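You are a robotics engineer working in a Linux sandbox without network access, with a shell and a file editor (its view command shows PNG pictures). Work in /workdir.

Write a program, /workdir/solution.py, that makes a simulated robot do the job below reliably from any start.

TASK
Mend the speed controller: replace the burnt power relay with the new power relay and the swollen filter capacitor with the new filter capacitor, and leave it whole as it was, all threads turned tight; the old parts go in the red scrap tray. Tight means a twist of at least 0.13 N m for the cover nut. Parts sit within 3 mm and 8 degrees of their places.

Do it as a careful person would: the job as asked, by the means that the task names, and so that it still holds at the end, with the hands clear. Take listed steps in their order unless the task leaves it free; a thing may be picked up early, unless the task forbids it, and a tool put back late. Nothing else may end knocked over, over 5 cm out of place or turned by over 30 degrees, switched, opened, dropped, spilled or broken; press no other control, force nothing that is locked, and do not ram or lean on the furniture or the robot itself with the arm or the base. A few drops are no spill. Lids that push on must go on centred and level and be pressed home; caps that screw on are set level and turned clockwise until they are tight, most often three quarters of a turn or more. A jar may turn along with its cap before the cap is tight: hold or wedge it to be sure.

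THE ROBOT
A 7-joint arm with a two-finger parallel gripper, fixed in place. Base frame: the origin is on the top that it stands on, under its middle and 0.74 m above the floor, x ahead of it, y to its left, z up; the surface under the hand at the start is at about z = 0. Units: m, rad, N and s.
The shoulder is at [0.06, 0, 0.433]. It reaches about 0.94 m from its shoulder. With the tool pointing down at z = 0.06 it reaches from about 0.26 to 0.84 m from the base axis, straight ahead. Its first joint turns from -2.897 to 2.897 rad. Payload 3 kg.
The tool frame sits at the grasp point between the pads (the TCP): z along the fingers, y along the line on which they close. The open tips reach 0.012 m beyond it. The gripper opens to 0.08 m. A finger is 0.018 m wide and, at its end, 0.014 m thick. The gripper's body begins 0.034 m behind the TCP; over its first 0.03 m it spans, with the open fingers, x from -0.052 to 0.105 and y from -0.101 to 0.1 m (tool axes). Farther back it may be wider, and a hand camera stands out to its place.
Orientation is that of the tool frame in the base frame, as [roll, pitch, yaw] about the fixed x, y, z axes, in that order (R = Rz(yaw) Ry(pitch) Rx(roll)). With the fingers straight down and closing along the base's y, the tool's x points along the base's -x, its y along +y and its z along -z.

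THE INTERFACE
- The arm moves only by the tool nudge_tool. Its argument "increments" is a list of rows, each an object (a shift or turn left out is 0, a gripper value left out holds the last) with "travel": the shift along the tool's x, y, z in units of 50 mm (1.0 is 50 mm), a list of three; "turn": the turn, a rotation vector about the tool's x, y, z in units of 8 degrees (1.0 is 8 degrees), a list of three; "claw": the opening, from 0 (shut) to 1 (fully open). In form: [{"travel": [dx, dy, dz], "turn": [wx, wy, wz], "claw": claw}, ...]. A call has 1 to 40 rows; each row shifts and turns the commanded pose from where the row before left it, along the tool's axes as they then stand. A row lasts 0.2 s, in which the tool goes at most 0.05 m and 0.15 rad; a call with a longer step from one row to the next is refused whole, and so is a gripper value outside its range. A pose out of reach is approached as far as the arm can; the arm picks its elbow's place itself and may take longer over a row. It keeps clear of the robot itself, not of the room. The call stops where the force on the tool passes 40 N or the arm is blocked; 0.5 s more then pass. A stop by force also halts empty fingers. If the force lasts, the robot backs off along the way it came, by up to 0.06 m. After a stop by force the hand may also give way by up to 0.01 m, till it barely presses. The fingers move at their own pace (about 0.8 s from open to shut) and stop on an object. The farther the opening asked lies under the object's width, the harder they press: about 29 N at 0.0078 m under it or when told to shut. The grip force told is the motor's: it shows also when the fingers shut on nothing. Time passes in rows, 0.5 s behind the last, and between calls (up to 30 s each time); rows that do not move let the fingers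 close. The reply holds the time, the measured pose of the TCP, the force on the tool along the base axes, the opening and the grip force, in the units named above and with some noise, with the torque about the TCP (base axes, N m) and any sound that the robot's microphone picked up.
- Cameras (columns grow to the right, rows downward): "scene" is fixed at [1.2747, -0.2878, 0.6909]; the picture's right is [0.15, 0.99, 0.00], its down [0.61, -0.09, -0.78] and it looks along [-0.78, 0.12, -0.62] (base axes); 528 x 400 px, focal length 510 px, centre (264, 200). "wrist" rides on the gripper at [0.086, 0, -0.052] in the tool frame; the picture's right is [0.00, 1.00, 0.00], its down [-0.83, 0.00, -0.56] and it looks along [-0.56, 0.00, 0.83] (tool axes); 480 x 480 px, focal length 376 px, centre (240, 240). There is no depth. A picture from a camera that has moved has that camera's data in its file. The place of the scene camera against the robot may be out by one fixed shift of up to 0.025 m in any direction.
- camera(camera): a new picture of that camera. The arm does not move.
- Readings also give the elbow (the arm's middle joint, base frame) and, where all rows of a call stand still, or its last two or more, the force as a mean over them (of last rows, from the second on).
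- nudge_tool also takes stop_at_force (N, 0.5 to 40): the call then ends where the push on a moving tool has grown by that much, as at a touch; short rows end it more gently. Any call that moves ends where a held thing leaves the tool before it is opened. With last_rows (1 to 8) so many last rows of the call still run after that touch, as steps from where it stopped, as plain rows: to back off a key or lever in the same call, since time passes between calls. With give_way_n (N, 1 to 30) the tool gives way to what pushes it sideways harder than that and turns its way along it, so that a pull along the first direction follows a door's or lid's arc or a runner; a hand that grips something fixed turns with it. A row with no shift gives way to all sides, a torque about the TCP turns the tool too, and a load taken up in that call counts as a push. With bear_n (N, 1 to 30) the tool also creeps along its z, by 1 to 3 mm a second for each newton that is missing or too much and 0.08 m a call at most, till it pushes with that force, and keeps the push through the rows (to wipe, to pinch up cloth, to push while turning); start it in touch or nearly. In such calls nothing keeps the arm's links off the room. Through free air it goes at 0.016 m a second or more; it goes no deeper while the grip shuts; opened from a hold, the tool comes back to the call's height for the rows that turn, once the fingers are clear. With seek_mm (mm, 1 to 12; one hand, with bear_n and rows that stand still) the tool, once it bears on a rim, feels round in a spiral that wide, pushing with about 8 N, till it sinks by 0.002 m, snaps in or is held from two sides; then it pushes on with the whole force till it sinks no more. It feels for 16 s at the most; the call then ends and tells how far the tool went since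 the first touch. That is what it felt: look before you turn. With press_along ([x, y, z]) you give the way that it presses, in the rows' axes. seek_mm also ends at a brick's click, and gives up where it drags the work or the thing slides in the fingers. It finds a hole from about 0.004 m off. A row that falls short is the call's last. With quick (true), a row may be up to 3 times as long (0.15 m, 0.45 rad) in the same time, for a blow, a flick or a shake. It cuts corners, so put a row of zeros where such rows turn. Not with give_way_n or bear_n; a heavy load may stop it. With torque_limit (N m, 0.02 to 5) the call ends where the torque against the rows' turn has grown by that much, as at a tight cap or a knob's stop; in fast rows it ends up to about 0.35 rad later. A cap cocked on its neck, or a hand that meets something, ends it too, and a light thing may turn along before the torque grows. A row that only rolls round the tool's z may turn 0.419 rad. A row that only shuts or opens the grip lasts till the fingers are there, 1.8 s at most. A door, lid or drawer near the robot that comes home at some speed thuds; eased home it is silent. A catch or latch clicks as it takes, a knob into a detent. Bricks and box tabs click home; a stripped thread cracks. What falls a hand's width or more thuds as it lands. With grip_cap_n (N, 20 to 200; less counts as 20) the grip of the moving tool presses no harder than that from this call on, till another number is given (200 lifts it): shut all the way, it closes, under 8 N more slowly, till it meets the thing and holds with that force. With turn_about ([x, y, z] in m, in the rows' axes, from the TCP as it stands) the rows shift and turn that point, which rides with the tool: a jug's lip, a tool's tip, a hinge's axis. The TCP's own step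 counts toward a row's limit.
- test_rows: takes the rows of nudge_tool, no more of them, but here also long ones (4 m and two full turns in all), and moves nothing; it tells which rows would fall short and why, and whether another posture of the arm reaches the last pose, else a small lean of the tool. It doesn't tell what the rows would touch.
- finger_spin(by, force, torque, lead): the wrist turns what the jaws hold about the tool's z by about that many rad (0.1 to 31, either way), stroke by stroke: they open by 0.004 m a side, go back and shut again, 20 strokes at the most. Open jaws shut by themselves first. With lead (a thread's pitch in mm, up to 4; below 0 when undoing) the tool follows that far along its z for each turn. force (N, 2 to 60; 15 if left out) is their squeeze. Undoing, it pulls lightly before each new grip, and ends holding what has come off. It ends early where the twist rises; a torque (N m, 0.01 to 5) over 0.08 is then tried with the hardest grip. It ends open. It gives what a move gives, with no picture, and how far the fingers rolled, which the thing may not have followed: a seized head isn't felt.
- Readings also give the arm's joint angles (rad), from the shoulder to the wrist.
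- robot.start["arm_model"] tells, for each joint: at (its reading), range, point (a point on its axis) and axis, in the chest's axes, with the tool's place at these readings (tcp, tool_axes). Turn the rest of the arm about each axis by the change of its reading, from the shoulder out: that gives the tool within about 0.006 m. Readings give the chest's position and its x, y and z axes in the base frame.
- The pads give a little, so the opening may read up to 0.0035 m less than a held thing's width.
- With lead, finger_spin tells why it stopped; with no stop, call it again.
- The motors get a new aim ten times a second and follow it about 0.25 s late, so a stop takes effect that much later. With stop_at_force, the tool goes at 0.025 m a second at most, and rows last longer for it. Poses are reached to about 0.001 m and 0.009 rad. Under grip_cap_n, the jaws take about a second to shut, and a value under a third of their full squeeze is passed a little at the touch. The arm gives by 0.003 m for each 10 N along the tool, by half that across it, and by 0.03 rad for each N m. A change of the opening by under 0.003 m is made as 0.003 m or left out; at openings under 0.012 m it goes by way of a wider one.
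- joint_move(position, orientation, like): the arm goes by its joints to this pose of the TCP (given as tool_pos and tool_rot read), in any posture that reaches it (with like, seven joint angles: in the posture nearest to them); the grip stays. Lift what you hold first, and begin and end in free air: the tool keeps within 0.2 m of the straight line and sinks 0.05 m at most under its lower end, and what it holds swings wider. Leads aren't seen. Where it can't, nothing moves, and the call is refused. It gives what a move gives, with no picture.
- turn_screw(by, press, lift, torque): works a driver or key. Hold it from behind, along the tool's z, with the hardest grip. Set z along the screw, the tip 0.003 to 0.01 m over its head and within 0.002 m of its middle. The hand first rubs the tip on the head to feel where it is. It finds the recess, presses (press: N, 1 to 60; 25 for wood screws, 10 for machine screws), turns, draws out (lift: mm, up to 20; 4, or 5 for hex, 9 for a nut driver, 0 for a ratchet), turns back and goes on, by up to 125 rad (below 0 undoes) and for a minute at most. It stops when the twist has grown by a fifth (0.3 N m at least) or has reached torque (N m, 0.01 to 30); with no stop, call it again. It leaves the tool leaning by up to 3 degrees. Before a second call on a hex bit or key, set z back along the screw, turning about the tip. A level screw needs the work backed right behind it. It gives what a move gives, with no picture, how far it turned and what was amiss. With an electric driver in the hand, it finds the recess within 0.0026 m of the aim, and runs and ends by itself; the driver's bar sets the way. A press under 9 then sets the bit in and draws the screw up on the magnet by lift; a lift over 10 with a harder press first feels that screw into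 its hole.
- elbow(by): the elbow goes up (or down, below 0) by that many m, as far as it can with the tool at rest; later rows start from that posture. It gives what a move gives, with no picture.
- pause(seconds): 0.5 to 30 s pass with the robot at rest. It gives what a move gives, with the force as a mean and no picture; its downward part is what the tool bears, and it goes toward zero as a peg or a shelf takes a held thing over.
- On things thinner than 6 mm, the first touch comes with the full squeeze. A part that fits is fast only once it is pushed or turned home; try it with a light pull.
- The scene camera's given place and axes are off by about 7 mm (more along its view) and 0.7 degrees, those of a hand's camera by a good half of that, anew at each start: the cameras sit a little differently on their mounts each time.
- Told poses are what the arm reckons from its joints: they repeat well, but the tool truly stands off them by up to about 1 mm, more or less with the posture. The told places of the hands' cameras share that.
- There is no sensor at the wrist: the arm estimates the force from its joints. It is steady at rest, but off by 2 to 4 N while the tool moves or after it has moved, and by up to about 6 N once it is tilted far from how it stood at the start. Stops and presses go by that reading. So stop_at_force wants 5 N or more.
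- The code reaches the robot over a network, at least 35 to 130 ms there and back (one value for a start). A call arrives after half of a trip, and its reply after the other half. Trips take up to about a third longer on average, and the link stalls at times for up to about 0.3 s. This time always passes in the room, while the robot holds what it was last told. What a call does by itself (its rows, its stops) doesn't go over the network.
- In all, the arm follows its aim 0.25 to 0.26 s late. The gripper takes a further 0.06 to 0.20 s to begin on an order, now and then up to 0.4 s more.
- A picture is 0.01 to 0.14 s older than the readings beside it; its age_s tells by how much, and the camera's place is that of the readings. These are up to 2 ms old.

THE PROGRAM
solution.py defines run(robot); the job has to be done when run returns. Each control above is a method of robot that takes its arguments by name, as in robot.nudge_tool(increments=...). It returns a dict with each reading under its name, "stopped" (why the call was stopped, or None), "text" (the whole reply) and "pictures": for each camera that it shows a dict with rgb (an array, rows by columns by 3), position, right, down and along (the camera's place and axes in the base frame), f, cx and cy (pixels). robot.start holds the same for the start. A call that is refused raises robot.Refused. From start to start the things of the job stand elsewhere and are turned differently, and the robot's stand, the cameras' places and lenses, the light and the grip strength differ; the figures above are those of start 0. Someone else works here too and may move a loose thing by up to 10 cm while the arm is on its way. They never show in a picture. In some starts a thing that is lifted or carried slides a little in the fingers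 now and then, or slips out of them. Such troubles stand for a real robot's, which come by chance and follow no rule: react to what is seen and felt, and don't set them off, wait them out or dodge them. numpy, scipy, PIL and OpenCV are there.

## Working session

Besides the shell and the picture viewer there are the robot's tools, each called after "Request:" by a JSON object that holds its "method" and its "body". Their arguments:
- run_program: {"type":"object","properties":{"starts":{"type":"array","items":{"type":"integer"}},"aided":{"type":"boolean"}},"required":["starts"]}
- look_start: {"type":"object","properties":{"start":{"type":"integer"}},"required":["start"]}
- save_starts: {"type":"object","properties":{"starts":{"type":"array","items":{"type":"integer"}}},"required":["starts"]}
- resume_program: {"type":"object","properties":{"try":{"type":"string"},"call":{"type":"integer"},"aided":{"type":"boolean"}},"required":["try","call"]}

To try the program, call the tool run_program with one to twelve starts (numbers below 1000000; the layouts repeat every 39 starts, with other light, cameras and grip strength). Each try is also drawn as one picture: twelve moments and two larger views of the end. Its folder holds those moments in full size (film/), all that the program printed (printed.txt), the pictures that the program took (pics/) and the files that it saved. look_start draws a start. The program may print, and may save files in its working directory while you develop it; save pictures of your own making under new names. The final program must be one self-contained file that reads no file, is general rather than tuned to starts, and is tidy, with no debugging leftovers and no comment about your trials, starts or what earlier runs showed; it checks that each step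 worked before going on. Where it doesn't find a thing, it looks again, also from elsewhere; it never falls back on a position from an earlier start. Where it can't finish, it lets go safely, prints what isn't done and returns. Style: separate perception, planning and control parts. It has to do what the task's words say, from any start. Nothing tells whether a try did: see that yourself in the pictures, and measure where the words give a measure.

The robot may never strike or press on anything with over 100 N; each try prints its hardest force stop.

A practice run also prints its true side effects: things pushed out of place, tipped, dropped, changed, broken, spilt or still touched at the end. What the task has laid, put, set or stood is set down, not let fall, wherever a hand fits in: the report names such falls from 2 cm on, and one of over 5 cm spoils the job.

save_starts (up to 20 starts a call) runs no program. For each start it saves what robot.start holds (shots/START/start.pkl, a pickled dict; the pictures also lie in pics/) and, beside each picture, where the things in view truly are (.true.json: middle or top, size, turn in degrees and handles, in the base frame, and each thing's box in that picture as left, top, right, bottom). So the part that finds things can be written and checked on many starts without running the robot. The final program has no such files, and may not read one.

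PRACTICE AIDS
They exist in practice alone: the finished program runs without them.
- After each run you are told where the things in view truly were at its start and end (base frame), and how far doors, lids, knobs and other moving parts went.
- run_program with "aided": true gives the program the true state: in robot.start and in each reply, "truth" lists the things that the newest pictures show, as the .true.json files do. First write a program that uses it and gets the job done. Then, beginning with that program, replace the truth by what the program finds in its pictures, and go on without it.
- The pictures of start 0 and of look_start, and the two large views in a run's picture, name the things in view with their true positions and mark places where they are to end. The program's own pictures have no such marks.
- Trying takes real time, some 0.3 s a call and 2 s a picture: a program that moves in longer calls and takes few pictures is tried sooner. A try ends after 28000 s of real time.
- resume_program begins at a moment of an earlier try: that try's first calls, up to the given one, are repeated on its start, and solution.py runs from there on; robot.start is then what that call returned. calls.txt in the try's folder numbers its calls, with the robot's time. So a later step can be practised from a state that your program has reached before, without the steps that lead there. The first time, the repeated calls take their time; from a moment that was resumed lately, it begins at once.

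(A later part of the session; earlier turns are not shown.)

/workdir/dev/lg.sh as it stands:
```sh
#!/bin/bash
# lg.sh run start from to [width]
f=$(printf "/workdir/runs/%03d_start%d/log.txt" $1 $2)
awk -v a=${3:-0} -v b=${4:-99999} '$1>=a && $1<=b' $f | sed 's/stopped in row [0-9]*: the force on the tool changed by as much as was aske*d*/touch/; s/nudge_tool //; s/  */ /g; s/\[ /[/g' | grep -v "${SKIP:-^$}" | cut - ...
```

```bash
cd /workdir && grep -h "passed its limit" runs/04[0-9]*/log.txt | cut -c1-200; grep -l "passed its limit" runs/0[34][0-9]*/log.txt; diff <(cut -d' ' -f4- runs/047_start1030/calls.txt | head -420) <(cut -d' ' -f4- runs/048_start1030/calls.txt| head -420) | head -20; dev/lg.sh 48 1030 240 400 200 | grep -v take_stock
```

```text
 112  149.1 ! nudge_tool stopped in row 5: the force on the tool passed its limit at 40 N (the    F [0.0, -1.4, 0.2] z 0.0418 o 0.0
  50   75.1 ! nudge_tool stopped in row 3: the force on the tool passed its limit at 40 N (the    F [-1.1, -1.0, 0.1] z 0.0406 o 0.0
 951 1521.0     ! nudge_tool stopped in row 5: the force on the tool passed its limit at 40 N (the    F [-4.1, -3.1, 0.0] z 0.0955 o 0.0207
 690 1106.7     ! nudge_tool stopped in row 5: the force on the tool passed its limit at 40 N (the    F [-0.6, 0.5, -0.1] z 0.0973 o 0.0205
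runs/032_start88/log.txt
runs/034_start101/log.txt
runs/034_start90/log.txt
runs/034_start94/log.txt
runs/034_start95/log.txt
runs/034_start97/log.txt
runs/043_start132/log.txt
runs/043_start134/log.txt
runs/044_start145/log.txt
runs/048_start1035/log.txt
246,247d245
< joint_move
< joint_move
284a283,284
> joint_move
> joint_move
320,323d319
< nudge_tool
< nudge_tool
< joint_move
< nudge_tool
326,327d321
< nudge_tool
< camera
334d327
< joint_move
337d329
< joint_move
339,340d330
< camera
 240 423.7 lower left -0.3 off[-0.2 -0.1] F[-0.5, 1.1, 1.3]
 241 425.1 grip o0.0278 f28.2 tilt-24 askew0 planned[0.1 -0.2 6.9]
 244 427.6 measure_load [-0.7 0.1 7.5] pitch-114.7 m0.16 new relay [134.7 -46.4 52.6] up91 yaw-41 err[-0.7 2.7 -0.4] t90
 244 427.6 put_down
 247 431.0 measure_load [-3.2 -0. 9.2] pitch-115.6 m0.18 new relay [137.5 -100.8 52.7] up91 yaw-66 err[0.8 5.2 -0.3] t89
 249 435.1 ! touch F [0.5, 1.5, 1.2] z 0.0245 o 0.0278
 249 435.1 lower left -0.8 off[0.1 -0.2] F[0.5, 1.5, 1.2]
 250 436.3 release [143.5 -98.2 24.4] up155 yaw24
 261 448.1 inspect new relay
 270 460.6 = new relay [142.7 -99.3 18. ] up90 yaw-66 err[-1.8 0.4 -0. ] t90
 270 460.6 lay_better new relay
 270 460.6 pick new relay
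 274 466.4 recheck new relay [143.1 -99.1 18. ] up90 yaw-66 err[-1.9 -0. -0. ] t90 m0.99
 277 471.6 lower left -1.2 off[0.4 0. ] F[-0.2, -1.3, 0.6]
 278 473.0 grip o0.0276 f27.6 tilt-30 askew0 planned[0. -0.3 7. ]
 281 475.6 measure_load [1.4 -0.2 7.1] pitch60.2 m0.97 new relay [141.6 -99.6 52.4] up90 yaw-66 err[-0.2 0.4 -0.6] t90
 281 475.6 put_down
 286 484.6 measure_load [1.7 -0.2 7. ] pitch60.0 m0.97 new relay [100.3 -99.8 58.3] up7 yaw165 err[0.8 -0.3 1.3] t7
 288 488.4 ! touch F [-0.6, -3.5, 0.3] z 0.027 o 0.0276
 288 488.4 lower left 1.0 off[-0.2 0.7] F[-0.6, -3.5, 0.3]
 289 489.6 release [98.2 -106.9 26.9] up127 yaw75
 300 502.0 inspect new relay
 309 518.8 = new relay [99.6 -103.9 22. ] up0 yaw165 err[-0.7 0.2 -0. ] t0
 309 518.8 worn False
 309 518.8 lettering 0.064
 309 518.8 pick new relay
 313 524.4 recheck new relay [99.2 -104. 22. ] up0 yaw165 err[-0.4 0.5 -0. ] t0 m0.99
 316 529.6 lower left 0.1 off[0.3 0.5] F[-0.3, -0.4, 0.0]
 317 530.8 grip o0.0193 f28.1 tilt0 askew0 planned[-0.5 0.2 9.7]
 320 533.4 measure_load [0.4 -0.1 10.5] pitch0.3 m0.90 new relay [98.9 -104.1 55.5] up0 yaw165 err[-0.3 0.8 -0.5] t0
 327 541.7 measure_fixture [-23.4 -20.7 31.5] up0 yaw-0 moved [-0.9 0.1 -0.5] m0.8
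 329 542.7 measure_load [0.6 -0.1 10.5] pitch-0.7 m0.95 new relay [-23.8 -19.9 105.6] up1 yaw0 err[-1. 0.3 -0.4] t0
 332 547.5 lower left -0.1 off[-0.5 -0. ] F[-0.6, -1.0, 1.7]
 335 551.1 ! touch F [-0.8, -1.5, 1.1] z 0.0604 o 0.0193
 336 552.5 ! touch F [-0.9, -1.6, 1.2] z 0.0603 o 0.0193
 336 552.5 lower left 4.3 off[0.2 -0. ] F[-0.9, -1.6, 1.2]
 336 552.5 lower left -5.7 off[-0.9 -0. ] F[-0.9, -1.6, 1.2]
 339 556.0 ! touch F [-0.5, -1.7, 0.0] z 0.0608 o 0.0193
 340 557.3 ! touch F [-0.6, -1.3, 0.3] z 0.0607 o 0.0193
 340 557.3 lower left 4.7 off[-0.3 -0. ] F[-0.6, -1.3, 0.3]
 340 557.3 lower left -5.3 off[0.3 -1. ] F[-0.6, -1.3, 0.3]
 343 560.8 ! touch F [-1.0, -1.2, 1.2] z 0.0613 o 0.0193
 344 562.1 ! touch F [-1.0, -1.1, 1.1] z 0.0611 o 0.0193
 344 562.1 lower left 5.1 off[-0.1 -0.3] F[-1.0, -1.1, 1.1]
 344 562.1 lower left -4.9 off[1. -0.3] F[-1.0, -1.1, 1.1]
 347 565.3 ! touch F [-0.2, -1.0, 1.0] z 0.0614 o 0.0193
 348 566.7 ! touch F [0.0, -0.6, 1.2] z 0.0611 o 0.0193
 348 566.7 lower left 5.1 off[0.7 0.2] F[0.0, -0.6, 1.2]
 348 566.7 lower left -4.9 off[1.2 1.2] F[0.0, -0.6, 1.2]
 354 573.7 ! touch F [0.3, -0.9, 0.1] z 0.0607 o 0.0193
 355 575.1 ! touch F [0.7, -1.2, 0.0] z 0.0599 o 0.0193
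 355 575.1 lower left 3.9 off[0.8 -0.4] F[0.7, -1.2, 0.0]
 355 575.1 lower left -6.1 off[0.3 0.5] F[0.7, -1.2, 0.0]
 358 578.9 lower left 0.9 off[0.5 0.4] F[-0.4, -1.1, 5.6]
 359 580.5 release [-23.4 -20.4 56.9] up179 yaw-1
 362 585.8 ! touch F [-0.3, -0.2, 1.8] z 0.0742 o 0.0
 364 589.2 ! touch snap F [-0.6, 0.4, 3.6] z 0.0728 o 0.0
 366 591.8 STEP scrap the swollen capacitor
 376 602.3 pick swollen capacitor
 380 607.9 recheck swollen capacitor [26.7 -20.8 47. ] up0 yaw-0 err[-1.3 0.1 -2. ] t0 m0.86
 383 613.1 lower left 0.2 off[0.2 0. ] F[-0.1, -0.1, 0.8]
 384 614.5 ! pop F [0.4, -0.3, 0.9] z 0.0578 o 0.0207
 384 614.5 grip o0.0207 f28.3 tilt-0 askew0 planned[-0. 0.3 10.8]
 387 617.1 measure_load [-0.8 0.1 12.1] pitch-0.8 m0.54 swollen capacitor [26.1 -21.4 80.4] up1 yaw-0 err[-0.3 1. -2.6] t0
 387 617.1 put_down
 393 622.5 measure_load [-0.9 -0. 12.2] pitch-0.8 m0.54 swollen capacitor [219.6 34.5 62. ] up0 yaw-45 err[-0.3 0.5 -3. ] t0
 395 626.6 ! touch F [0.3, -1.0, 0.8] z 0.0375 o 0.0207
 395 626.6 lower left -1.7 off[-0.3 -0.3] F[0.3, -1.0, 0.8]
 396 627.8 release [220.8 34.5 37.4] up179 yaw5
 397 629.2 STEP fit the new capacitor
 397 629.2 plug_in new capacitor
 397 629.2 take_upright new capacitor
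```

```bash
cd /workdir && ls src dev tmp | head -150 && cmp solution.py tmp/final_candidate_2.py && wc -l src/* solution.py
```

```text
dev:
__pycache__
boardsheet.py
collect.py
data.py
drawsim.py
e.py
e1.py
e10.py
e11.py
e12.py
e13.py
e14.py
e15.py
e2.py
e3.py
e4.py
e5.py
e6.py
e7.py
e8.py
e9.py
ed.py
endsheet.py
exp1.py
farsim.py
farsim2.py
hand.py
ins.py
ins2.py
ins3.py
lg.sh
lib.py
list.py
mk.sh
mont.py
movesim.py
nutyaw.py
overview.py
plansim.py
reach.py
rect.py
sb.sh
slides.py
sol.py
sol_old.py
t1.py
t10.py
t11.py
t12.py
t13.py
t14.py
t15.py
t16.py
t17.py
t18.py
t19.py
t2.py
t20.py
t21.py
t3.py
t30.py
t31.py
t32.py
t33.py
t34.py
t35.py
t36.py
t4.py
t40.py
t41.py
t42.py
t43.py
t44.py
t45.py
t46.py
t47.py
t5.py
t50.py
t51.py
t52.py
t53.py
t54.py
t55.py
t6.py
t60.py
t61.py
t62.py
t63.py
t7.py
t8.py
t9.py
trace.py

src:
00_head.py
10_things.py
20_see.py
22_find.py
30_kin.py
32_plan.py
34_grasp.py
40_arm.py
42_scout.py
44_skills.py
50_job.py

tmp:
a.py
a.txt
a1.png
a2.png
a3.png
a4.png
b.py
b.txt
bare.png
board_038.png
board_047.png
c.py
c142.png
c147.png
cal.pkl
d.py
draw.log
draw.png
drop.py
e.py
end_038_start1000.png
ends_047.png
exp_a.py
exp_b.py
exp_c.py
f.py
final_candidate_1.py
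final_candidate_2.py
hand.pkl
log.txt
m.png
m1.png
m2.png
m3.png
move0.txt
moves.pkl
ov.txt
ov0.png
ov1.png
ov2.png
ov3.png
ov4.png
   135 src/00_head.py
   332 src/10_things.py
   373 src/20_see.py
   188 src/22_find.py
   130 src/30_kin.py
   170 src/32_plan.py
   357 src/34_grasp.py
   165 src/40_arm.py
   191 src/42_scout.py
   336 src/44_skills.py
   117 src/50_job.py
  2494 solution.py
  4988 total
```

```bash
cd /workdir && cat src/34_grasp.py
```

```text
PAD = 0.0065  # how far beyond the TCP the used part of the pads has its middle
HOVER = 0.06
GRIP_PLAYS, RELEASE_PLAY = (0.016, 0.01), 0.008
SMALL_TILTS, ALL_TILTS = (0, -8, 8, -16, -24), (0, -6, 6, -12, 12, -18, 18, -24, 24, -32, 32, 40, 48)
QUARTER_TURN_TILTS = (-36, -30, -24, 44, 50, 56)


def tip_drop(axes, up=Z):
    """How far the finger tips reach below the middle of the pads."""
    return (0.012 - PAD) * abs(up @ axes[:, 2]) + 0.009 * abs(up @ axes[:, 0])


def hand_on(point, axes):
    """The tool pose with the middle of the pads at that point."""
    return frame(point - PAD * axes[:, 2], axes)


def tips_on(point, axes):
    """The tool pose with the lowest edge of the shut finger tips at that point."""
    return frame(point - axes @ (np.clip(-0.2 * axes[2, 0], -0.007, 0.007), 0, 0.012), axes)


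def closing_ways(kind, pose, awkward):
    """The directions near the level along which the jaws can close on a thing, with its width.

    The cover is taken by its fan, as a rule across.
    """
    axes = pose[:3, :3].T
    if kind is COVER:
        ways = [(axis, 2 * FAN_HALF) for axis in (axes[:2] if awkward else axes[1:2])]
    elif not kind.is_round:
        ways = list(zip(axes, 2 * kind.half))
    elif abs(pose[2, 2]) > 0.7:
        ways = [(turn(step * 20 * DEG * axes[2]) @ axes[0], 2 * kind.half[0]) for step in range(9)]
    else:
        ways = [(unit(np.cross(axes[2], Z)), 2 * kind.half[0]), (axes[2], 2 * kind.half[2])]
    return [(sign * way, width) for way, width in ways for sign in (1, -1) if abs(way[2]) < 0.72]


class Grasp:
    """A way to hold a thing, and its own direction that is to point up when it is let go.

    The jaws may stand askew to its faces; they then need a span that is more than its width.
    """

    def __init__(self, in_hand, width, up, cost=0.0, askew=0.0, span=None):
        self.in_hand, self.width, self.up, self.cost = in_hand, width, up, cost
        self.askew, self.span = askew, span or width
        self.opening = None

    def tool(self, pose):
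        """The tool pose for a pose of the thing."""
        return pose @ inverse(self.in_hand)


def grasps_on(kind, pose, tilts, quarter_turn=False, awkward=False):
    """Grasps on a thing at that pose: to carry it as it lies, or to turn its top a quarter turn upward.

    Awkward ones, for tight spots, may be askew, higher up and to one side.
    """
    up = pose[:3, :3] @ kind.up(pose)
    square_only = kind is COVER or (kind.is_round and abs(pose[2, 2]) > 0.7)
    askews = (0, 14, -14, 28, -28) if awkward and not square_only else (0,)
    raises, sides = ((0, 0.004, 0.008), (0, 0.005, -0.005)) if awkward else ((0,), (0,))
    if awkward and kind is RELAY:
        sides += (0.01, -0.01)
    grasps, lean_cost = [], 0 if quarter_turn else 1 / 3 if kind is COVER else 1 / 12
    for (closing, width), tilt in itertools.product(closing_ways(kind, pose, awkward), tilts):
        down = unit(closing * (up @ closing) - up)
        axes = np.c_[np.cross(closing, down), closing, down] @ turn(tilt * DEG * Y)
        ups = [up]
        if quarter_turn:
            ups.append(unit(down * (axes[:, 2] @ down) - axes[:, 2]))
            if (ups[1] - up) @ pose[:3, 2] < 0.5:
                continue
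        point = pose[:3, 3].copy()
        for way in ups:
            half = kind.extent(pose, way)
            lowest = tip_drop(axes, way) + (half + 0.002 if kind is COVER else 0.0022 - half)
            point += max(lowest, 0.0 if quarter_turn else half - 0.011) * way
        for askew, extra, side in itertools.product(askews, raises, sides):
            if extra == 0 or (point - pose[:3, 3]) @ up + extra - tip_drop(axes, up) < kind.extent(pose, up) - 0.009:
                cost = lean_cost * abs(tilt) + abs(askew) / 12 + extra / 0.004 + abs(side) / 0.003
                tool = hand_on(point + extra * up + side * np.cross(closing, up), turn(askew * DEG * Z) @ axes)
                span = 2 * kind.extent(pose, tool[:3, 1]) if askew else width
                grasps.append(Grasp(inverse(tool) @ pose, width, ups[-1] @ pose[:3, :3], cost, askew * DEG, span))
    return grasps


class Strokes:
    """How the hand turns a nut: to and fro about the upright between two headings, at one tilt."""

    def __init__(self, tilt, low, high):
        self.tilt, self.low, self.high = tilt, low, high
        self.span = high - low

    def pose(self, nut_place, heading):
        axes = hand_axes(heading, self.tilt)
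        return hand_on(nut_place + (tip_drop(axes) - 0.0042) * Z, axes)

    def arc(self, pose, nut_place, angle):
        """The poses by which the hand turns from a pose about the nut's axis; above 0 undoes."""
        count = 1 + int(abs(angle) / (0.12 if self.tilt else 0.3))
        return [level(nut_place, part) @ frame(-nut_place) @ pose for part in np.linspace(0, angle, count + 1)[1:]]


class TaskPlanner(Planner):
    """Chooses how to take a thing and where to put it.

    A goal is a pose of the thing together with a cost.
    """

    def __init__(self, kinematics, world):
        super().__init__(kinematics, world)
        self.failed_grips = []

    def misgiving(self, tool):
        """A cost for gripping in a pose much like one that has failed; after two failures it is ruled out."""
        gaps = [gap(tool, other) for other in self.failed_grips]
        return (0, 4, np.inf)[min(2, sum(distance < 0.012 and angle < 0.25 for distance, angle in gaps))]

    def shuts_freely(self, thing, grasp):
        """Whether nothing else stands between the open fingers and the thing."""
        way = (grasp.width / 2 + 0.001, grasp.opening / 2)
        points = skin(slab(0.012, (-0.009, 0.009), way), slab(-0.012, (-0.009, 0.009), way), 0.003)
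        points = carry(grasp.tool(thing.pose), np.vstack([points, points * [1, -1, 1]]))
        return nearest(points, self.world.obstacles([thing])) > 0

    def rank(self, thing, grasps):
        """The grasps that the hand can make, cheapest first; each is given its opening and its whole cost."""
        ranked = []
        for span in {round(grasp.span, 3) for grasp in grasps}:
            group = [grasp for grasp in grasps if round(grasp.span, 3) == span]
            tools = [grasp.tool(thing.pose) for grasp in group]
            costs = np.array([self.rate(tools, span + play, [thing], 0.003, HOVER)[0] + 0.6 * index
                              for index, play in enumerate(GRIP_PLAYS)])
            for grasp, tool, options in zip(group, tools, costs.T):
                grasp.opening = span + GRIP_PLAYS[np.argmin(options)]
                grasp.cost += options.min() + self.misgiving(tool)
            ranked += [grasp for grasp in group if np.isfinite(grasp.cost) and self.shuts_freely(thing, grasp)]
        return sorted(ranked, key=lambda grasp: grasp.cost)

    def goal_costs(self, thing, grasp, goals):
        """The whole cost of each goal for a grasp, endless where the grasp cannot bring the thing.

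        Finger tips that stand out a little below the thing may touch down before it.
        """
        if not goals:
            return np.array([np.inf])
        poses, extras = zip(*goals)
        opening = grasp.span + RELEASE_PLAY
        tools = np.array([grasp.tool(pose) for pose in poses])
        floors = np.array([pose[2, 3] - thing.kind.extent(pose) for pose in poses])
        short = np.clip(floors + 0.0015 - carry_each(tools, finger_points(opening))[..., 2].min(axis=1), 0, 0.007)
        tools[:, 2, 3] += short
        return self.rate(tools, opening, [thing], 0.002, HOVER)[0] + extras + short / 0.002

    def least_cost(self, thing, grasp, goals):
        return self.goal_costs(thing, grasp, goals).min()

    def goal_from(self, posture, load, grasp, goals, height):
        """The best goal for the load, counting how far the way to that height over it has to climb."""
        costs = self.goal_costs(load, grasp, goals)
        height_now = self.kinematics.forward(posture[None])[0][0, 2, 3]
        best, chosen = np.inf, None
        for index in np.argsort(costs)[:20]:
            if costs[index] >= best:
                break
            above = shifted(grasp.tool(goals[index][0]), height * Z)
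            top = max((pose[2, 3] for pose, _ in self.route(posture, above, grasp.span) or ()), default=np.inf)
            cost = costs[index] + 20 * max(0.0, top - max(above[2, 3], 0.1, height_now))
            if cost < best:
                best, chosen = cost, goals[index][0]
        if chosen is None:
            raise Setback(f"the hand gets to no place for the {load.name}")
        return chosen

    def choose(self, thing, grasps, goals_for):
        """The grasp with which the thing is best taken and brought to a goal, or None."""
        best, chosen = np.inf, None
        for tried, grasp in enumerate(self.rank(thing, grasps)):
            if grasp.cost >= best or (chosen and tried >= 6):
                break
            cost = grasp.cost + self.least_cost(thing, grasp, goals_for(grasp))
            if cost < best:
                best, chosen = cost, grasp
        return chosen

    def lies_clear(self, thing):
        """Whether a thing lies apart from all others."""
        return nearest(carry(thing.pose, hull(thing.kind)), self.world.obstacles([thing])) > 0.008

    def footing(self, outlines):
        """For sets of points round a footprint, the height of the floor; NaN unless it is flat and bare."""
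        floor = self.world.ground_height(outlines)
        bare = (self.world.chart.read(self.world.bare_table, outlines) > 0.5).mean(axis=1) > 0.9
        return np.where((floor > 0).all(axis=1) | ((floor == 0).all(axis=1) & bare), floor[:, 0], np.nan)

    def crowding(self, thing, footprints, wanted):
        """A cost for how near other things stand to each footprint.

        The wanted distances are those to low things, to tall things and to the parts still to be fetched.
        """
        world = self.world
        blocks = world.obstacles([thing])
        awaited = [block for part in (world.new_relay, world.new_capacitor)
                   if part in world.loose() and part is not thing and part.pose is not None for block in part.blocks()]
        cost = 0
        for group, distance in zip((blocks, [block for block in blocks if block.top > 0.045], awaited), wanted):
            room = nearest(footprints + 0.015 * Z, group, distance)
            cost += np.where(room > 0.012, 3 * (1 - room / distance) ** 2, np.inf)
        return cost

    def remoteness(self, places):
        """How far the places lie outside of the ring in which the arm works with ease."""
        reach = np.hypot(places[:, 0] - self.kinematics.points[1, 0], places[:, 1])
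        return np.maximum(0, np.abs(reach - 0.54) - 0.14)

    def bench_places(self, thing, step):
        """Places on a grid over the bench, with a cost for the way there, its hazards and an awkward reach."""
        places = bench_chart(self.world.bench, step).points.reshape(-1, 3)
        places = places[self.remoteness(places) < 0.18]
        hazards = [self.hazard(thing, way) for way in np.linspace(thing.place, places, 10)]
        way = np.linalg.norm(places - thing.place, axis=1) * (3 + 10 * np.mean(hazards, axis=0))
        return places, way + 3 * hazards[-1] + 15 * self.remoteness(places)

    def accessible(self, thing, spots):
        """Those of the spots to which an upright hand gets down."""
        poses = [tips_on(place + 0.003 * Z, hand_axes(heading * DEG))
                 for place, _ in spots for heading in range(0, 360, 30)]
        costs = self.rate(poses, 0.038, [thing], 0.004, HOVER)[0].reshape(len(spots), -1) if spots else []
        return [spot for spot, options in zip(spots, costs) if np.isfinite(options.min())]

    def spots(self, thing, count=8):
        """Free places for a small thing, well apart from each other, each with a cost.

        Room is left for the cover while it is still to come off.
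        """
        world = self.world
        places, cost = self.bench_places(thing, 0.01)
        footprints, outlines = (places[:, None] + np.c_[circle(radius, 12), np.zeros(12)] for radius in (0.018, 0.025))
        floor = self.footing(outlines)
        cost += np.where(np.isnan(floor), np.inf, floor == 0) + self.crowding(thing, footprints, (0.05, 0.1, 0.1))
        if world.cover.fitted and world.old_relay.fitted:
            berth, way = self.cover_berth()
            cost += 6 * (nearest(footprints + 0.015 * Z, berth) < 0.025)
            cost += 3 * (nearest(footprints + 0.015 * Z, way) < 0)
        spots = []
        while len(spots) < 6 * count and np.isfinite(cost.min()):
            best = np.argmin(cost)
            spots.append((places[best] + floor[best] * Z, cost[best]))
            cost[np.linalg.norm(places - places[best], axis=1) < 0.04] = np.inf
        return self.accessible(thing, spots)[:count]

    def tray_spots(self, thing):
        """Free places on the floor of the tray, each with a cost."""
        tray = self.world.tray
        others = self.world.obstacles(but=[thing, tray])
        spots = []
        for x, y in itertools.product((-0.03, 0.03, 0), (0, -0.014, 0.014)):
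            place = carry(tray.pose, (x, y, TRAY_WALL - TRAY.half[2]))
            room = nearest((place + 0.01 * Z)[None], others, 0.04)
            if room > 0.023:
                spots.append((place, 50 * (0.04 - room) + 30 * abs(y) + (x == 0)))
        return spots

    def cover_goals(self, cover):
        """Free places where the cover stands flat on the jig or on the table."""
        places, way = self.bench_places(cover, 0.01)
        x, y = np.meshgrid(np.linspace(-1, 1, 19), np.linspace(-1, 1, 13))
        grid = np.c_[x.ravel(), y.ravel(), np.zeros(x.size)]
        goals = []
        for yaw in yaw_of(self.world.bench) + np.array([0, 90, 20, 70, -20, -70]) * DEG:
            outline, footprint = (carry(level((0, 0, 0), yaw), grid * (COVER.half + margin)) for margin in (0.007, 0))
            floor = self.footing(places[:, None] + outline)
            flat = np.nonzero(~np.isnan(floor))[0]
            cost = way[flat] + self.crowding(cover, places[flat, None] + footprint, (0.03, 0.04, 0.12))
            ranks = np.arange(24) ** 2
            for best in np.argsort(cost)[ranks[ranks < np.isfinite(cost).sum()]]:
                middle = places[flat[best]] + (floor[flat[best]] + COVER_HALF_HEIGHT) * Z
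                goals += [(level(middle, yaw + flip), cost[best]) for flip in (0, np.pi)]
        return goals

    def cover_berth(self):
        """Blocks for the room that the cover would take if it were set aside now, and for the ground on its way."""
        cover = self.world.cover
        goals = self.cover_goals(cover)
        grasp = self.choose(cover, grasps_on(COVER, cover.pose, SMALL_TILTS), lambda grasp: goals)
        if grasp is None:
            return [], []
        goal = goals[np.argmin(self.goal_costs(cover, grasp, goals))][0]
        way = goal[:3, 3] - cover.place
        lane = level(cover.place * [1, 1, 0], np.arctan2(way[1], way[0]))
        return [Block(goal, -COVER.half, COVER.half)], [Block(lane, (0, -0.07, 0), (np.linalg.norm(way), 0.07, 0.05))]

    @staticmethod
    def goals_on(spots, kind, grasp, headings=12):
        """Goals on the spots, with the grasp's direction up, or not quite if the hand would lean far."""
        back = -grasp.in_hand[2, :3]
        lean = np.arccos(np.clip(back @ grasp.up, -1, 1))
        goals = []
        for short in (0, 7 * DEG, 13 * DEG) if lean > 30 * DEG else (0,):
            up = turn(short * unit(np.cross(grasp.up, back) + 1e-12)) @ grasp.up
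            tipped = frame(rotation=least_turn(up, Z) if up[2] > -0.9 else least_turn(-up, Z) @ turn(np.pi * X))
            for (place, cost), yaw in itertools.product(spots, np.arange(headings) * 2 * np.pi / headings):
                goals.append((level(place + kind.extent(tipped) * Z, yaw) @ tipped, cost + short / (9 * DEG)))
        return goals

    def serving(self, thing, grasps, goals_for):
        """Those grasps with which the thing could be brought to a goal, best first."""
        costs = [grasp.cost + self.least_cost(thing, grasp, goals_for(grasp)) for grasp in grasps]
        return [grasps[index] for index in np.argsort(costs) if np.isfinite(costs[index])]

    def staging_goals(self, thing, grasps):
        """Goals at which the thing, the way up it is, would lie well for one of these grasps."""
        if thing.kind is COVER:
            goals = self.cover_goals(thing)
        else:
            flat = thing.kind.resting(frame(rotation=thing.pose[:3, :3]), 0.0)
            goals = [(level(place, yaw) @ flat, cost) for place, cost in self.spots(thing, 10)
                     for yaw in np.arange(0, 360, 24) * DEG]
        if not goals or not grasps:
            return []
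        following = np.min([self.rate([grasp.tool(pose) for pose, _ in goals], grasp.width + 0.03, [thing], 0.003)[0]
                            for grasp in grasps[:4]], axis=0)
        return [(pose, cost + min(more, 20)) for (pose, cost), more in zip(goals, following)]

    def strokes(self, nut, place):
        """The strokes, as upright and as long as may be, that turn a nut at that place."""
        step = 0.1
        bearing = np.arctan2(place[1], place[0] - self.kinematics.points[1, 0])
        headings = bearing + np.arange(-22, 23) * step
        best, chosen = -np.inf, None
        for tilt in np.array([0, -8, -14, -20, -26]) * DEG:
            poses = [Strokes(tilt, 0, 0).pose(place, heading) for heading in headings]
            cost, postures = self.rate(poses, 0.034, [nut, self.world.cover], 0.001, HOVER)
            good = np.isfinite(cost) & (postures[:, 3] > self.kinematics.STRETCHED_ELBOW + 0.05)
            good[1:] &= np.abs(np.diff(postures[:, 6])) < 1
            for first, last in itertools.combinations(range(len(headings)), 2):
                if 10 <= last - first <= 36 and good[first:last + 1].all():
                    lopsided = abs(headings[first] + headings[last] - 2 * bearing)
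                    worth = (last - first) * step + 6 * tilt - 0.001 * lopsided
                    if worth > best:
                        best, chosen = worth, Strokes(tilt, headings[first], headings[last])
        if chosen is None:
            raise Setback(f"the hand cannot turn the {nut.name}")
        return chosen

    def side_view(self, hover, point, opening):
        """A second pose from which to see a point: the first turned about it, or else raised."""
        turned = [level(point, angle) @ frame(-point) @ hover for angle in (1.5, -1.5, 0.9, -0.9)]
        poses = turned + [shifted(hover, 0.05 * Z)]
        cost, postures = self.rate(poses + [hover], opening, least=0.01)
        cost = cost[:-1] + [0, 0, 1, 1, 4] + 9 * (np.abs(postures[:-1] - postures[-1]).max(axis=1) > 2)
        return poses[np.argmin(cost)] if np.isfinite(cost.min()) else hover
```

```bash
cd /workdir && cat src/44_skills.py src/50_job.py
```

```text
class Mechanic:
    """The skills of the repair. Each checks its own outcome and raises a Setback if it has failed."""

    MOST_TURNING, THREAD_TURNING = 60.0, 39.0
    NUT_OPENING = 0.033
    TIGHT_TWIST = 0.16

    def __init__(self, hand, scout):
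        self.hand, self.scout = hand, scout
        self.arm, self.planner, self.world = hand.arm, hand.planner, hand.world

    # Taking and putting down

    def pick(self, thing, grasp):
        """Take a thing from above, square to its top, and lift it clear."""
        self.planner.failed_grips.append(grasp.tool(thing.pose))
        above = HOVER * thing.pose[:3, :3] @ thing.kind.up(thing.pose)
        self.hand.travel(shifted(grasp.tool(thing.pose), above))
        self.arm.claw(grasp.opening)
        self.scout.recheck(thing)
        self.hand.move(shifted(grasp.tool(thing.pose), above))
        if self.hand.lower(grasp.tool(thing.pose)) > 0.003:
            raise Setback(f"something is in the way to the {thing.name}")
        height = STUD_TOP - 0.012 if thing.kind is COVER and not self.planner.lies_clear(thing) else 0.035
        self.hand.grip(thing, grasp)
        self.planner.failed_grips.pop()
        self.hand.rise(height, 0.03)
        self.scout.measure_load()

    def goal_for_load(self, goals_for, height):
        grasp = self.hand.grasp
        return self.planner.goal_from(self.arm.posture, self.world.held(), grasp, goals_for(grasp), height)

    def hangs_well(self, seat):
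        """Measure the load once more; tell whether it can still be brought to its seat."""
        return (self.scout.measure_load() > 0.45
                and np.isfinite(self.planner.least_cost(self.world.held(), self.hand.grasp, [(seat, 0)])))

    def put_down(self, goals_for):
        """Set the held thing down at the best of its goals."""
        world, load, grasp = self.world, self.world.held(), self.hand.grasp
        goal = self.goal_for_load(goals_for, 0.035)
        self.hand.travel(shifted(grasp.tool(goal), 0.035 * Z))
        if world.in_tray(goal) and has_gone(world.tray, [self.scout.snap()], world):
            self.scout.survey()
            raise Setback("the scrap tray is not where it was")
        self.scout.measure_load()
        floor = goal[2, 3] - load.kind.extent(goal)
        hanging = self.arm.aim @ load.in_hand
        drop = hanging[2, 3] - load.kind.extent(hanging) - floor
        if self.hand.lower(shifted(self.arm.aim, -drop * Z), beyond=0.005) > 0.008:
            world.felt.append(Block(goal, -load.kind.half - 0.015, load.kind.half + 0.015))
            raise Setback(f"something is in the way under the {load.name}")
        self.hand.release()
        load.pose = load.kind.resting(load.pose, floor)
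        self.hand.rise(0.045)

    def parking(self, thing):
        """A function that gives, for a grasp, the goals at which a thing may wait."""
        if thing.kind is COVER:
            goals = self.planner.cover_goals(thing)
            return lambda grasp: goals
        spots = self.planner.spots(thing)
        return lambda grasp: self.planner.goals_on(spots, thing.kind, grasp)

    def transfer(self, thing, grasps, goals_for):
        """Take the thing and set it down at a goal; tell whether there was a way to."""
        grasp = self.planner.choose(thing, grasps, goals_for)
        if grasp:
            self.pick(thing, grasp)
            self.put_down(goals_for)
        return grasp is not None

    def try_to_bring(self, thing, goals_for):
        """Carry the thing, the way up it is, to one of the goals; tell whether there was a way to."""
        kind, pose = thing.kind, thing.pose
        if self.transfer(thing, grasps_on(kind, pose, SMALL_TILTS), goals_for):
            return True
        awkward = grasps_on(kind, pose, ALL_TILTS, awkward=True)
        return not thing.fitted and self.transfer(thing, awkward, goals_for)

    def bring(self, thing, goals_for):
        if not self.try_to_bring(thing, goals_for):
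            raise Setback(f"the hand finds no way to move the {thing.name}")

    def lay_better(self, thing, goals_for, tilts):
        """Give a thing that is not upright a quarter turn, or else move it to where the next grasp is easier."""
        kind, flat = thing.kind, thing.kind.resting(thing.pose, 0.0)
        if thing.upright:
            following = self.planner.serving(thing, grasps_on(kind, flat, tilts), goals_for)
        elif self.transfer(thing, grasps_on(kind, thing.pose, QUARTER_TURN_TILTS, True), self.parking(thing)):
            return
        else:
            following = grasps_on(kind, flat, (-33, 50), quarter_turn=True)
        goals = self.planner.staging_goals(thing, following)
        self.bring(thing, lambda grasp: goals)

    def take_upright(self, thing, goals_for, tilts=SMALL_TILTS):
        """Take a loose thing so that it can be brought upright to a goal, standing it up first if need be."""
        for _ in range(6):
            self.scout.survey()
            views = self.scout.inspect(thing)
            if thing.upright:
                old = self.world.old_one.get(thing)
                if old and is_worn(thing, views):
                    thing.pose, old.pose = old.pose, thing.pose
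                    raise Setback(f"what was taken for the {thing.name} is the {old.name}")
                if thing.kind is RELAY and lettering_side(thing, views) < 0:
                    thing.pose = thing.pose @ level((0, 0, 0), np.pi)
                grasp = self.planner.choose(thing, grasps_on(thing.kind, thing.pose, tilts), goals_for)
                if grasp:
                    return self.pick(thing, grasp)
            self.lay_better(thing, goals_for, tilts)
        raise Setback(f"the {thing.name} could not be stood up")

    def let_go(self, anywhere):
        """After a setback: draw the hand back and set down what it holds, if need be right below."""
        self.arm.rest(2)
        self.hand.check_load()
        load = self.world.held()
        if not load:
            self.arm.claw(max(0.03, self.arm.opening + 0.006))
        self.hand.rise(np.clip(0.16 - self.arm.pose[2, 3], 0, 0.075))
        if load:
            self.scout.measure_load()
            try:
                self.put_down(self.parking(load))
            except Setback:
                if not (anywhere and self.world.held()):
                    raise
                self.hand.lower(shifted(self.arm.aim, -self.arm.aim[2, 3] * Z))
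                self.hand.release()
                self.hand.rise()

    # The parts that plug in

    def plug_in(self, part, socket, place):
        """Fetch a new part and press it into its socket."""
        def seats(pose):
            yaws = np.arange(0, 360, 20) * DEG if part.kind.is_round else [0]
            return lambda grasp: [(pose @ level((0, 0, part.kind.half[2]), yaw), 0) for yaw in yaws]

        pose = self.world.bench @ frame((*place, BOARD_TOP))
        self.take_upright(part, seats(pose))
        grasp = self.hand.grasp
        seat = self.goal_for_load(seats(pose), HOVER)
        hover = shifted(grasp.tool(seat), HOVER * Z)
        found = self.scout.measure_fixture(
            socket, pose, [self.planner.side_view(hover, seat[:3, 3], grasp.width), hover])
        if found is None:
            raise Setback(f"the socket for the {part.name} does not show")
        seat = found @ inverse(pose) @ seat
        if not self.hangs_well(seat):
            raise Setback(f"the {part.name} has slid in the fingers")
        self.hand.move(shifted(grasp.tool(seat), HOVER * Z))
        self.arm.sounds = ""
        self.find_way_in(seat, SOCKET_TOP - BOARD_TOP)
        self.hand.release()
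        self.hand.rise(0.03)
        part.pose, part.fitted = seat, self.press_home(carry(seat, part.kind.half[2] * Z))
        self.hand.rise()
        if not part.fitted:
            raise Setback(f"the {part.name} did not click home")

    def press_home(self, top):
        """Press on a part's top with shut fingers, harder each time; tell whether it has clicked."""
        touch = tips_on(top, self.arm.aim[:3, :3])
        self.hand.move(shifted(touch, 0.008 * Z), claw=0.0)
        for force in (16, 26, 34):
            self.arm.glide(shifted(touch, -0.02 * Z), 0.008, stop_at_force=force)
            self.hand.move(shifted(touch, 0.004 * Z), 0.03)
            if "snap" in self.arm.sounds:
                return True
        return False

    def find_way_in(self, seat, depth):
        """Lower the load into a seat that is so deep, trying round about if it meets the rim."""
        for offset in np.vstack([(0, 0), circle(0.0011, 6), circle(0.0021, 10)]):
            above = shifted(self.hand.grasp.tool(seat), (*offset, depth + 0.004))
            self.hand.lower(above)
            self.hand.steady(above)
            if self.hand.lower(shifted(self.arm.aim, -(depth + 0.004) * Z), beyond=0.002, force=8) < 0.0032:
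                return
        raise Setback(f"the {self.world.held().name} does not go in")

    # The cover

    def refit_cover(self):
        """Fetch the cover and lower it over the studs."""
        world, cover = self.world, self.world.cover
        board = self.scout.measure_fixture(
            BOARD, world.bench @ frame((0, 0, BOARD_TOP)), self.planner.views_from_above(0.17)[::2])
        if board is None:
            raise Setback("the board does not show")
        world.set_bench(level((*board[:2, 3], 0), yaw_of(board)))
        seat = world.bench @ frame((0, 0, COVER_SEAT))
        self.take_upright(cover, lambda grasp: [(seat, 0)])
        grasp = self.hand.grasp
        self.hand.travel(shifted(grasp.tool(seat), (STUD_TOP - 0.008) * Z))
        self.scout.measure_load()
        self.hand.move(shifted(grasp.tool(seat), (STUD_TOP - 0.008) * Z))
        self.find_way_in(seat, 0.014)
        self.scout.measure_load()
        if self.arm.pose[2, 3] - grasp.tool(seat)[2, 3] > 0.004:
            raise Setback("the cover does not go down")
        self.hand.release()
        cover.pose, cover.fitted = seat, True
        self.hand.rise()

    # The nuts

    def pull(self):
        """Pull lightly at a nut; tell whether it comes along."""
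        start, before = self.arm.aim, self.arm.pose[2, 3]
        self.arm.glide(shifted(start, 0.0028 * Z), rest=1)
        free = self.arm.pose[2, 3] - before > 0.0016
        if free:
            free = self.arm.glide(shifted(start, 0.008 * Z), 0.008, stop_at_force=6)
        if not free:
            self.arm.glide(start)
        return free

    def stroke(self, strokes, place, start, angle):
        """Open the jaws round the nut, go to the start heading, grip and turn by the angle."""
        heading = np.arctan2(-self.arm.aim[0, 1], self.arm.aim[1, 1])
        back = (start - strokes.low) - ((heading - strokes.low + 1) % (2 * np.pi) - 1)
        done = self.arm.follow(strokes.arc(self.arm.aim, place, back), claw=self.NUT_OPENING)
        self.arm.trust_readings(0.5)
        pose = strokes.pose(place, start)
        done = done and self.arm.glide(pose)
        done = done and self.arm.follow(strokes.arc(pose, place, angle), claw=0.0)
        if not done:
            raise Setback(f"the hand was stopped at the nut ({self.arm.stopped})")
        if abs(self.arm.opening - 0.021) > 0.003:
            raise Setback("the jaws missed the nut")

    def measure_nut(self, nut, strokes, headings):
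        """Measure a nut on its stud, from above it at these headings."""
        self.arm.claw(self.NUT_OPENING)
        found = self.scout.measure_fixture(
            NUT, nut.pose, [shifted(strokes.pose(nut.place, heading), HOVER * Z) for heading in headings], [nut])
        if found is None:
            nut.lose()
            raise Setback(f"the {nut.name} is not on its stud")
        nut.pose = found

    def come_to_nut(self, nut, undoing):
        """Bring the open jaws round a nut on its stud; give the strokes for it."""
        strokes = self.planner.strokes(nut, nut.place)
        headings = (strokes.high, strokes.low) if undoing else (strokes.low, strokes.high)
        self.measure_nut(nut, strokes, headings)
        pose = strokes.pose(nut.place, headings[1])
        self.hand.move(shifted(pose, HOVER * Z))
        if self.hand.lower(pose) > 0.002:
            raise Setback(f"something is in the way to the {nut.name}")
        return strokes

    def unscrew(self, nut):
        """Undo a nut and lift it off its stud."""
        strokes = self.come_to_nut(nut, undoing=True)
        for _ in range(int(self.MOST_TURNING / strokes.span) + 1):
            self.stroke(strokes, nut.place, strokes.low, strokes.span)
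            in_hand = inverse(self.arm.pose) @ nut.pose
            nut.pose = shifted(nut.pose, THREAD_PITCH * strokes.span / (2 * np.pi) * Z)
            if nut.place[2] > NUT_SEAT + 0.003 and self.pull():
                self.hand.hold(nut, Grasp(in_hand, 2 * NUT.half[0], Z), in_hand)
                self.hand.rise(0.025)
                self.scout.measure_load()
                return
        raise Setback(f"the {nut.name} does not come off")

    def start_nut(self, nut):
        """Fetch a nut, set it on a stud and turn it until the thread has caught; give the strokes."""
        tip = self.world.free_stud()
        strokes = self.planner.strokes(nut, tip[:3, 3])
        on_tip = (NUT_ON_TIP - STUD_TOP) * Z

        def seats(grasp):
            yaw = strokes.high - np.arctan2(-grasp.in_hand[1, 0], grasp.in_hand[1, 1])
            return [(level(tip[:3, 3] + on_tip, yaw), 0)]

        self.take_upright(nut, seats, [strokes.tilt / DEG])
        grasp = self.hand.grasp
        seat = self.goal_for_load(seats, HOVER)
        hover = shifted(grasp.tool(seat), HOVER * Z)
        found = self.scout.measure_fixture(STUD, tip, [strokes.arc(hover, tip[:3, 3], -strokes.span)[-1], hover])
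        if found is None:
            raise Setback("a stud does not show")
        seat[:2, 3] = found[:2, 3]
        if not self.hangs_well(seat):
            raise Setback(f"the {nut.name} has slid in the fingers")
        self.hand.move(shifted(grasp.tool(seat), HOVER * Z))
        self.hand.lower(shifted(grasp.tool(seat), 0.005 * Z))
        self.hand.steady(shifted(grasp.tool(seat), 0.005 * Z))
        if self.hand.lower(shifted(self.arm.aim, -0.005 * Z), beyond=0.003) > 0.003:
            raise Setback(f"the {nut.name} does not sit on its stud")
        self.arm.glide(shifted(self.arm.aim, (self.arm.pose[2, 3] - self.arm.aim[2, 3] - 0.001) * Z))
        self.arm.follow(strokes.arc(self.arm.aim, seat[:3, 3], -strokes.span))
        self.hand.check_load()
        nut.pose, nut.in_hand, nut.fitted = seat, None, True
        return strokes

    def creep(self, strokes, place, steps):
        """Turn clockwise in small steps; give for each the twist that the wrist's lag stands for."""
        lags = []
        for _ in range(steps):
            self.arm.follow(strokes.arc(self.arm.aim, place, -0.025))
            lags.append(turn_vector(self.arm.pose[:3, :3] @ self.arm.aim[:3, :3].T)[2])
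        return np.array(lags) / self.arm.GIVE

    def resisting_twist(self, strokes, place):
        """The twist that a nut withstands. It comes in waves as the pads slip over the nut's ribs."""
        self.stroke(strokes, place, strokes.high, -0.25)
        loaded = np.convolve(self.creep(strokes, place, 24), np.ones(6) / 6, "valid").max()
        self.arm.follow(strokes.arc(self.arm.aim, place, 0.6), claw=self.NUT_OPENING)
        self.arm.follow(strokes.arc(self.arm.aim, place, -0.15))
        return loaded - self.creep(strokes, place, 12).mean()

    def tighten(self, nut, strokes):
        """Turn a nut until the fingers slip on it; make sure of the twist and that it is down on the cover."""
        for turned in np.arange(strokes.span, self.MOST_TURNING, strokes.span):
            self.stroke(strokes, nut.place, strokes.high, -strokes.span)
            drop = min(THREAD_PITCH * strokes.span / (2 * np.pi), max(0.0, nut.place[2] - NUT_SEAT))
            nut.pose = shifted(nut.pose, -drop * Z)
            tight = turned >= self.THREAD_TURNING and self.resisting_twist(strokes, nut.place) > self.TIGHT_TWIST
            if tight:
                break
        self.hand.rise()
        self.measure_nut(nut, strokes, (strokes.high, strokes.low))
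        if nut.place[2] > NUT_SEAT + 0.003:
            self.unscrew(nut)
            raise Setback(f"the {nut.name} has not gone down its thread")
        if not tight:
            raise Setback(f"the {nut.name} does not come tight")


# ------------------------------------------------------------------------------------------------
# The job
# ------------------------------------------------------------------------------------------------

class Repair:
    """The steps of the job. Each may be begun anew from whatever state a setback has left."""

    TRIES = 10

    def __init__(self, robot):
        self.world = World()
        planner = TaskPlanner(Kinematics(robot.start), self.world)
        self.hand = Hand(Arm(robot), planner, self.world)
        self.scout = Scout(self.hand, robot.start)
        self.mechanic = Mechanic(self.hand, self.scout)

    def steps(self):
        world = self.world
        first, second = world.nuts
        return [("find the controller", self.scout.find_bench),
                ("take off the first nut", lambda: self.take_off_nut(first)),
                ("take off the second nut", lambda: self.take_off_nut(second)),
                ("take off the cover", self.set_cover_aside),
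                ("scrap the burnt relay", lambda: self.scrap(world.old_relay)),
                ("fit the new relay", lambda: self.fit(world.new_relay, RELAY_SOCKET, RELAY_PLACE)),
                ("scrap the swollen capacitor", lambda: self.scrap(world.old_capacitor)),
                ("fit the new capacitor", lambda: self.fit(world.new_capacitor, CAPACITOR_SOCKET, CAPACITOR_PLACE)),
                ("put the cover back", self.close),
                ("tighten the first nut", lambda: self.fasten(first)),
                ("tighten the second nut", lambda: self.fasten(second)),
                ("check the bench", self.check)]

    def take_off_nut(self, nut):
        if nut.fitted:
            self.mechanic.unscrew(nut)
            self.mechanic.put_down(self.mechanic.parking(nut))
        else:
            self.scout.inspect(nut)
            if self.world.on_controller(nut) or self.world.in_tray(nut.pose):
                self.mechanic.bring(nut, self.mechanic.parking(nut))

    def set_cover_aside(self):
        """See to it that the cover lies apart from the controller and all other things."""
        cover = self.world.cover
        self.scout.survey()
        self.scout.require(cover)
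        if not self.hand.planner.lies_clear(cover):
            if not cover.fitted:
                self.scout.inspect(cover)
            self.mechanic.bring(cover, self.mechanic.parking(cover))

    def scrap(self, part):
        """Lay an old part in the tray; one that has fallen into it is taken up and set down anew."""
        planner = self.hand.planner
        self.scout.survey()
        self.scout.require(self.world.tray)
        if not part.fitted:
            self.scout.inspect(part)
        spots = planner.tray_spots(part)

        def goals_for(grasp):
            return planner.goals_on(spots, part.kind, grasp)

        if not self.world.in_tray(part.pose):
            self.mechanic.bring(part, goals_for)
        elif part.has_fallen:
            self.mechanic.try_to_bring(part, goals_for)

    def fit(self, part, socket, place):
        if not part.fitted:
            self.mechanic.plug_in(part, socket, place)

    def close(self):
        if not self.world.cover.fitted:
            self.set_cover_aside()
            self.mechanic.refit_cover()

    def fasten(self, nut):
        if nut.fitted:
            strokes = self.mechanic.come_to_nut(nut, undoing=False)
        else:
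            strokes = self.mechanic.start_nut(nut)
        self.mechanic.tighten(nut, strokes)

    def check(self):
        for part in (self.world.old_relay, self.world.old_capacitor):
            self.scrap(part)

    def attempt(self, name, step):
        """Try a step until it works, a limited number of times; tell whether it did.

        An unforeseen error counts as a setback, so that the hand still lets go safely.
        """
        for tries in range(self.TRIES):
            try:
                if tries:
                    self.mechanic.let_go(anywhere=tries > 1)
                step()
                return True
            except Exception as setback:
                print(f"{name}: {setback}")
        return False

    def carry_out(self):
        """Do all steps; give the names of those that are not done."""
        steps = self.steps()
        while steps and self.attempt(*steps[0]):
            steps.pop(0)
        if steps:
            self.attempt("let go", lambda: self.mechanic.let_go(anywhere=True))
        return [name for name, _ in steps]


def run(robot):
    repair = Repair(robot)
    left = repair.carry_out()
    print("Not done: " + "; ".join(left) if left else "The controller is mended.")
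```

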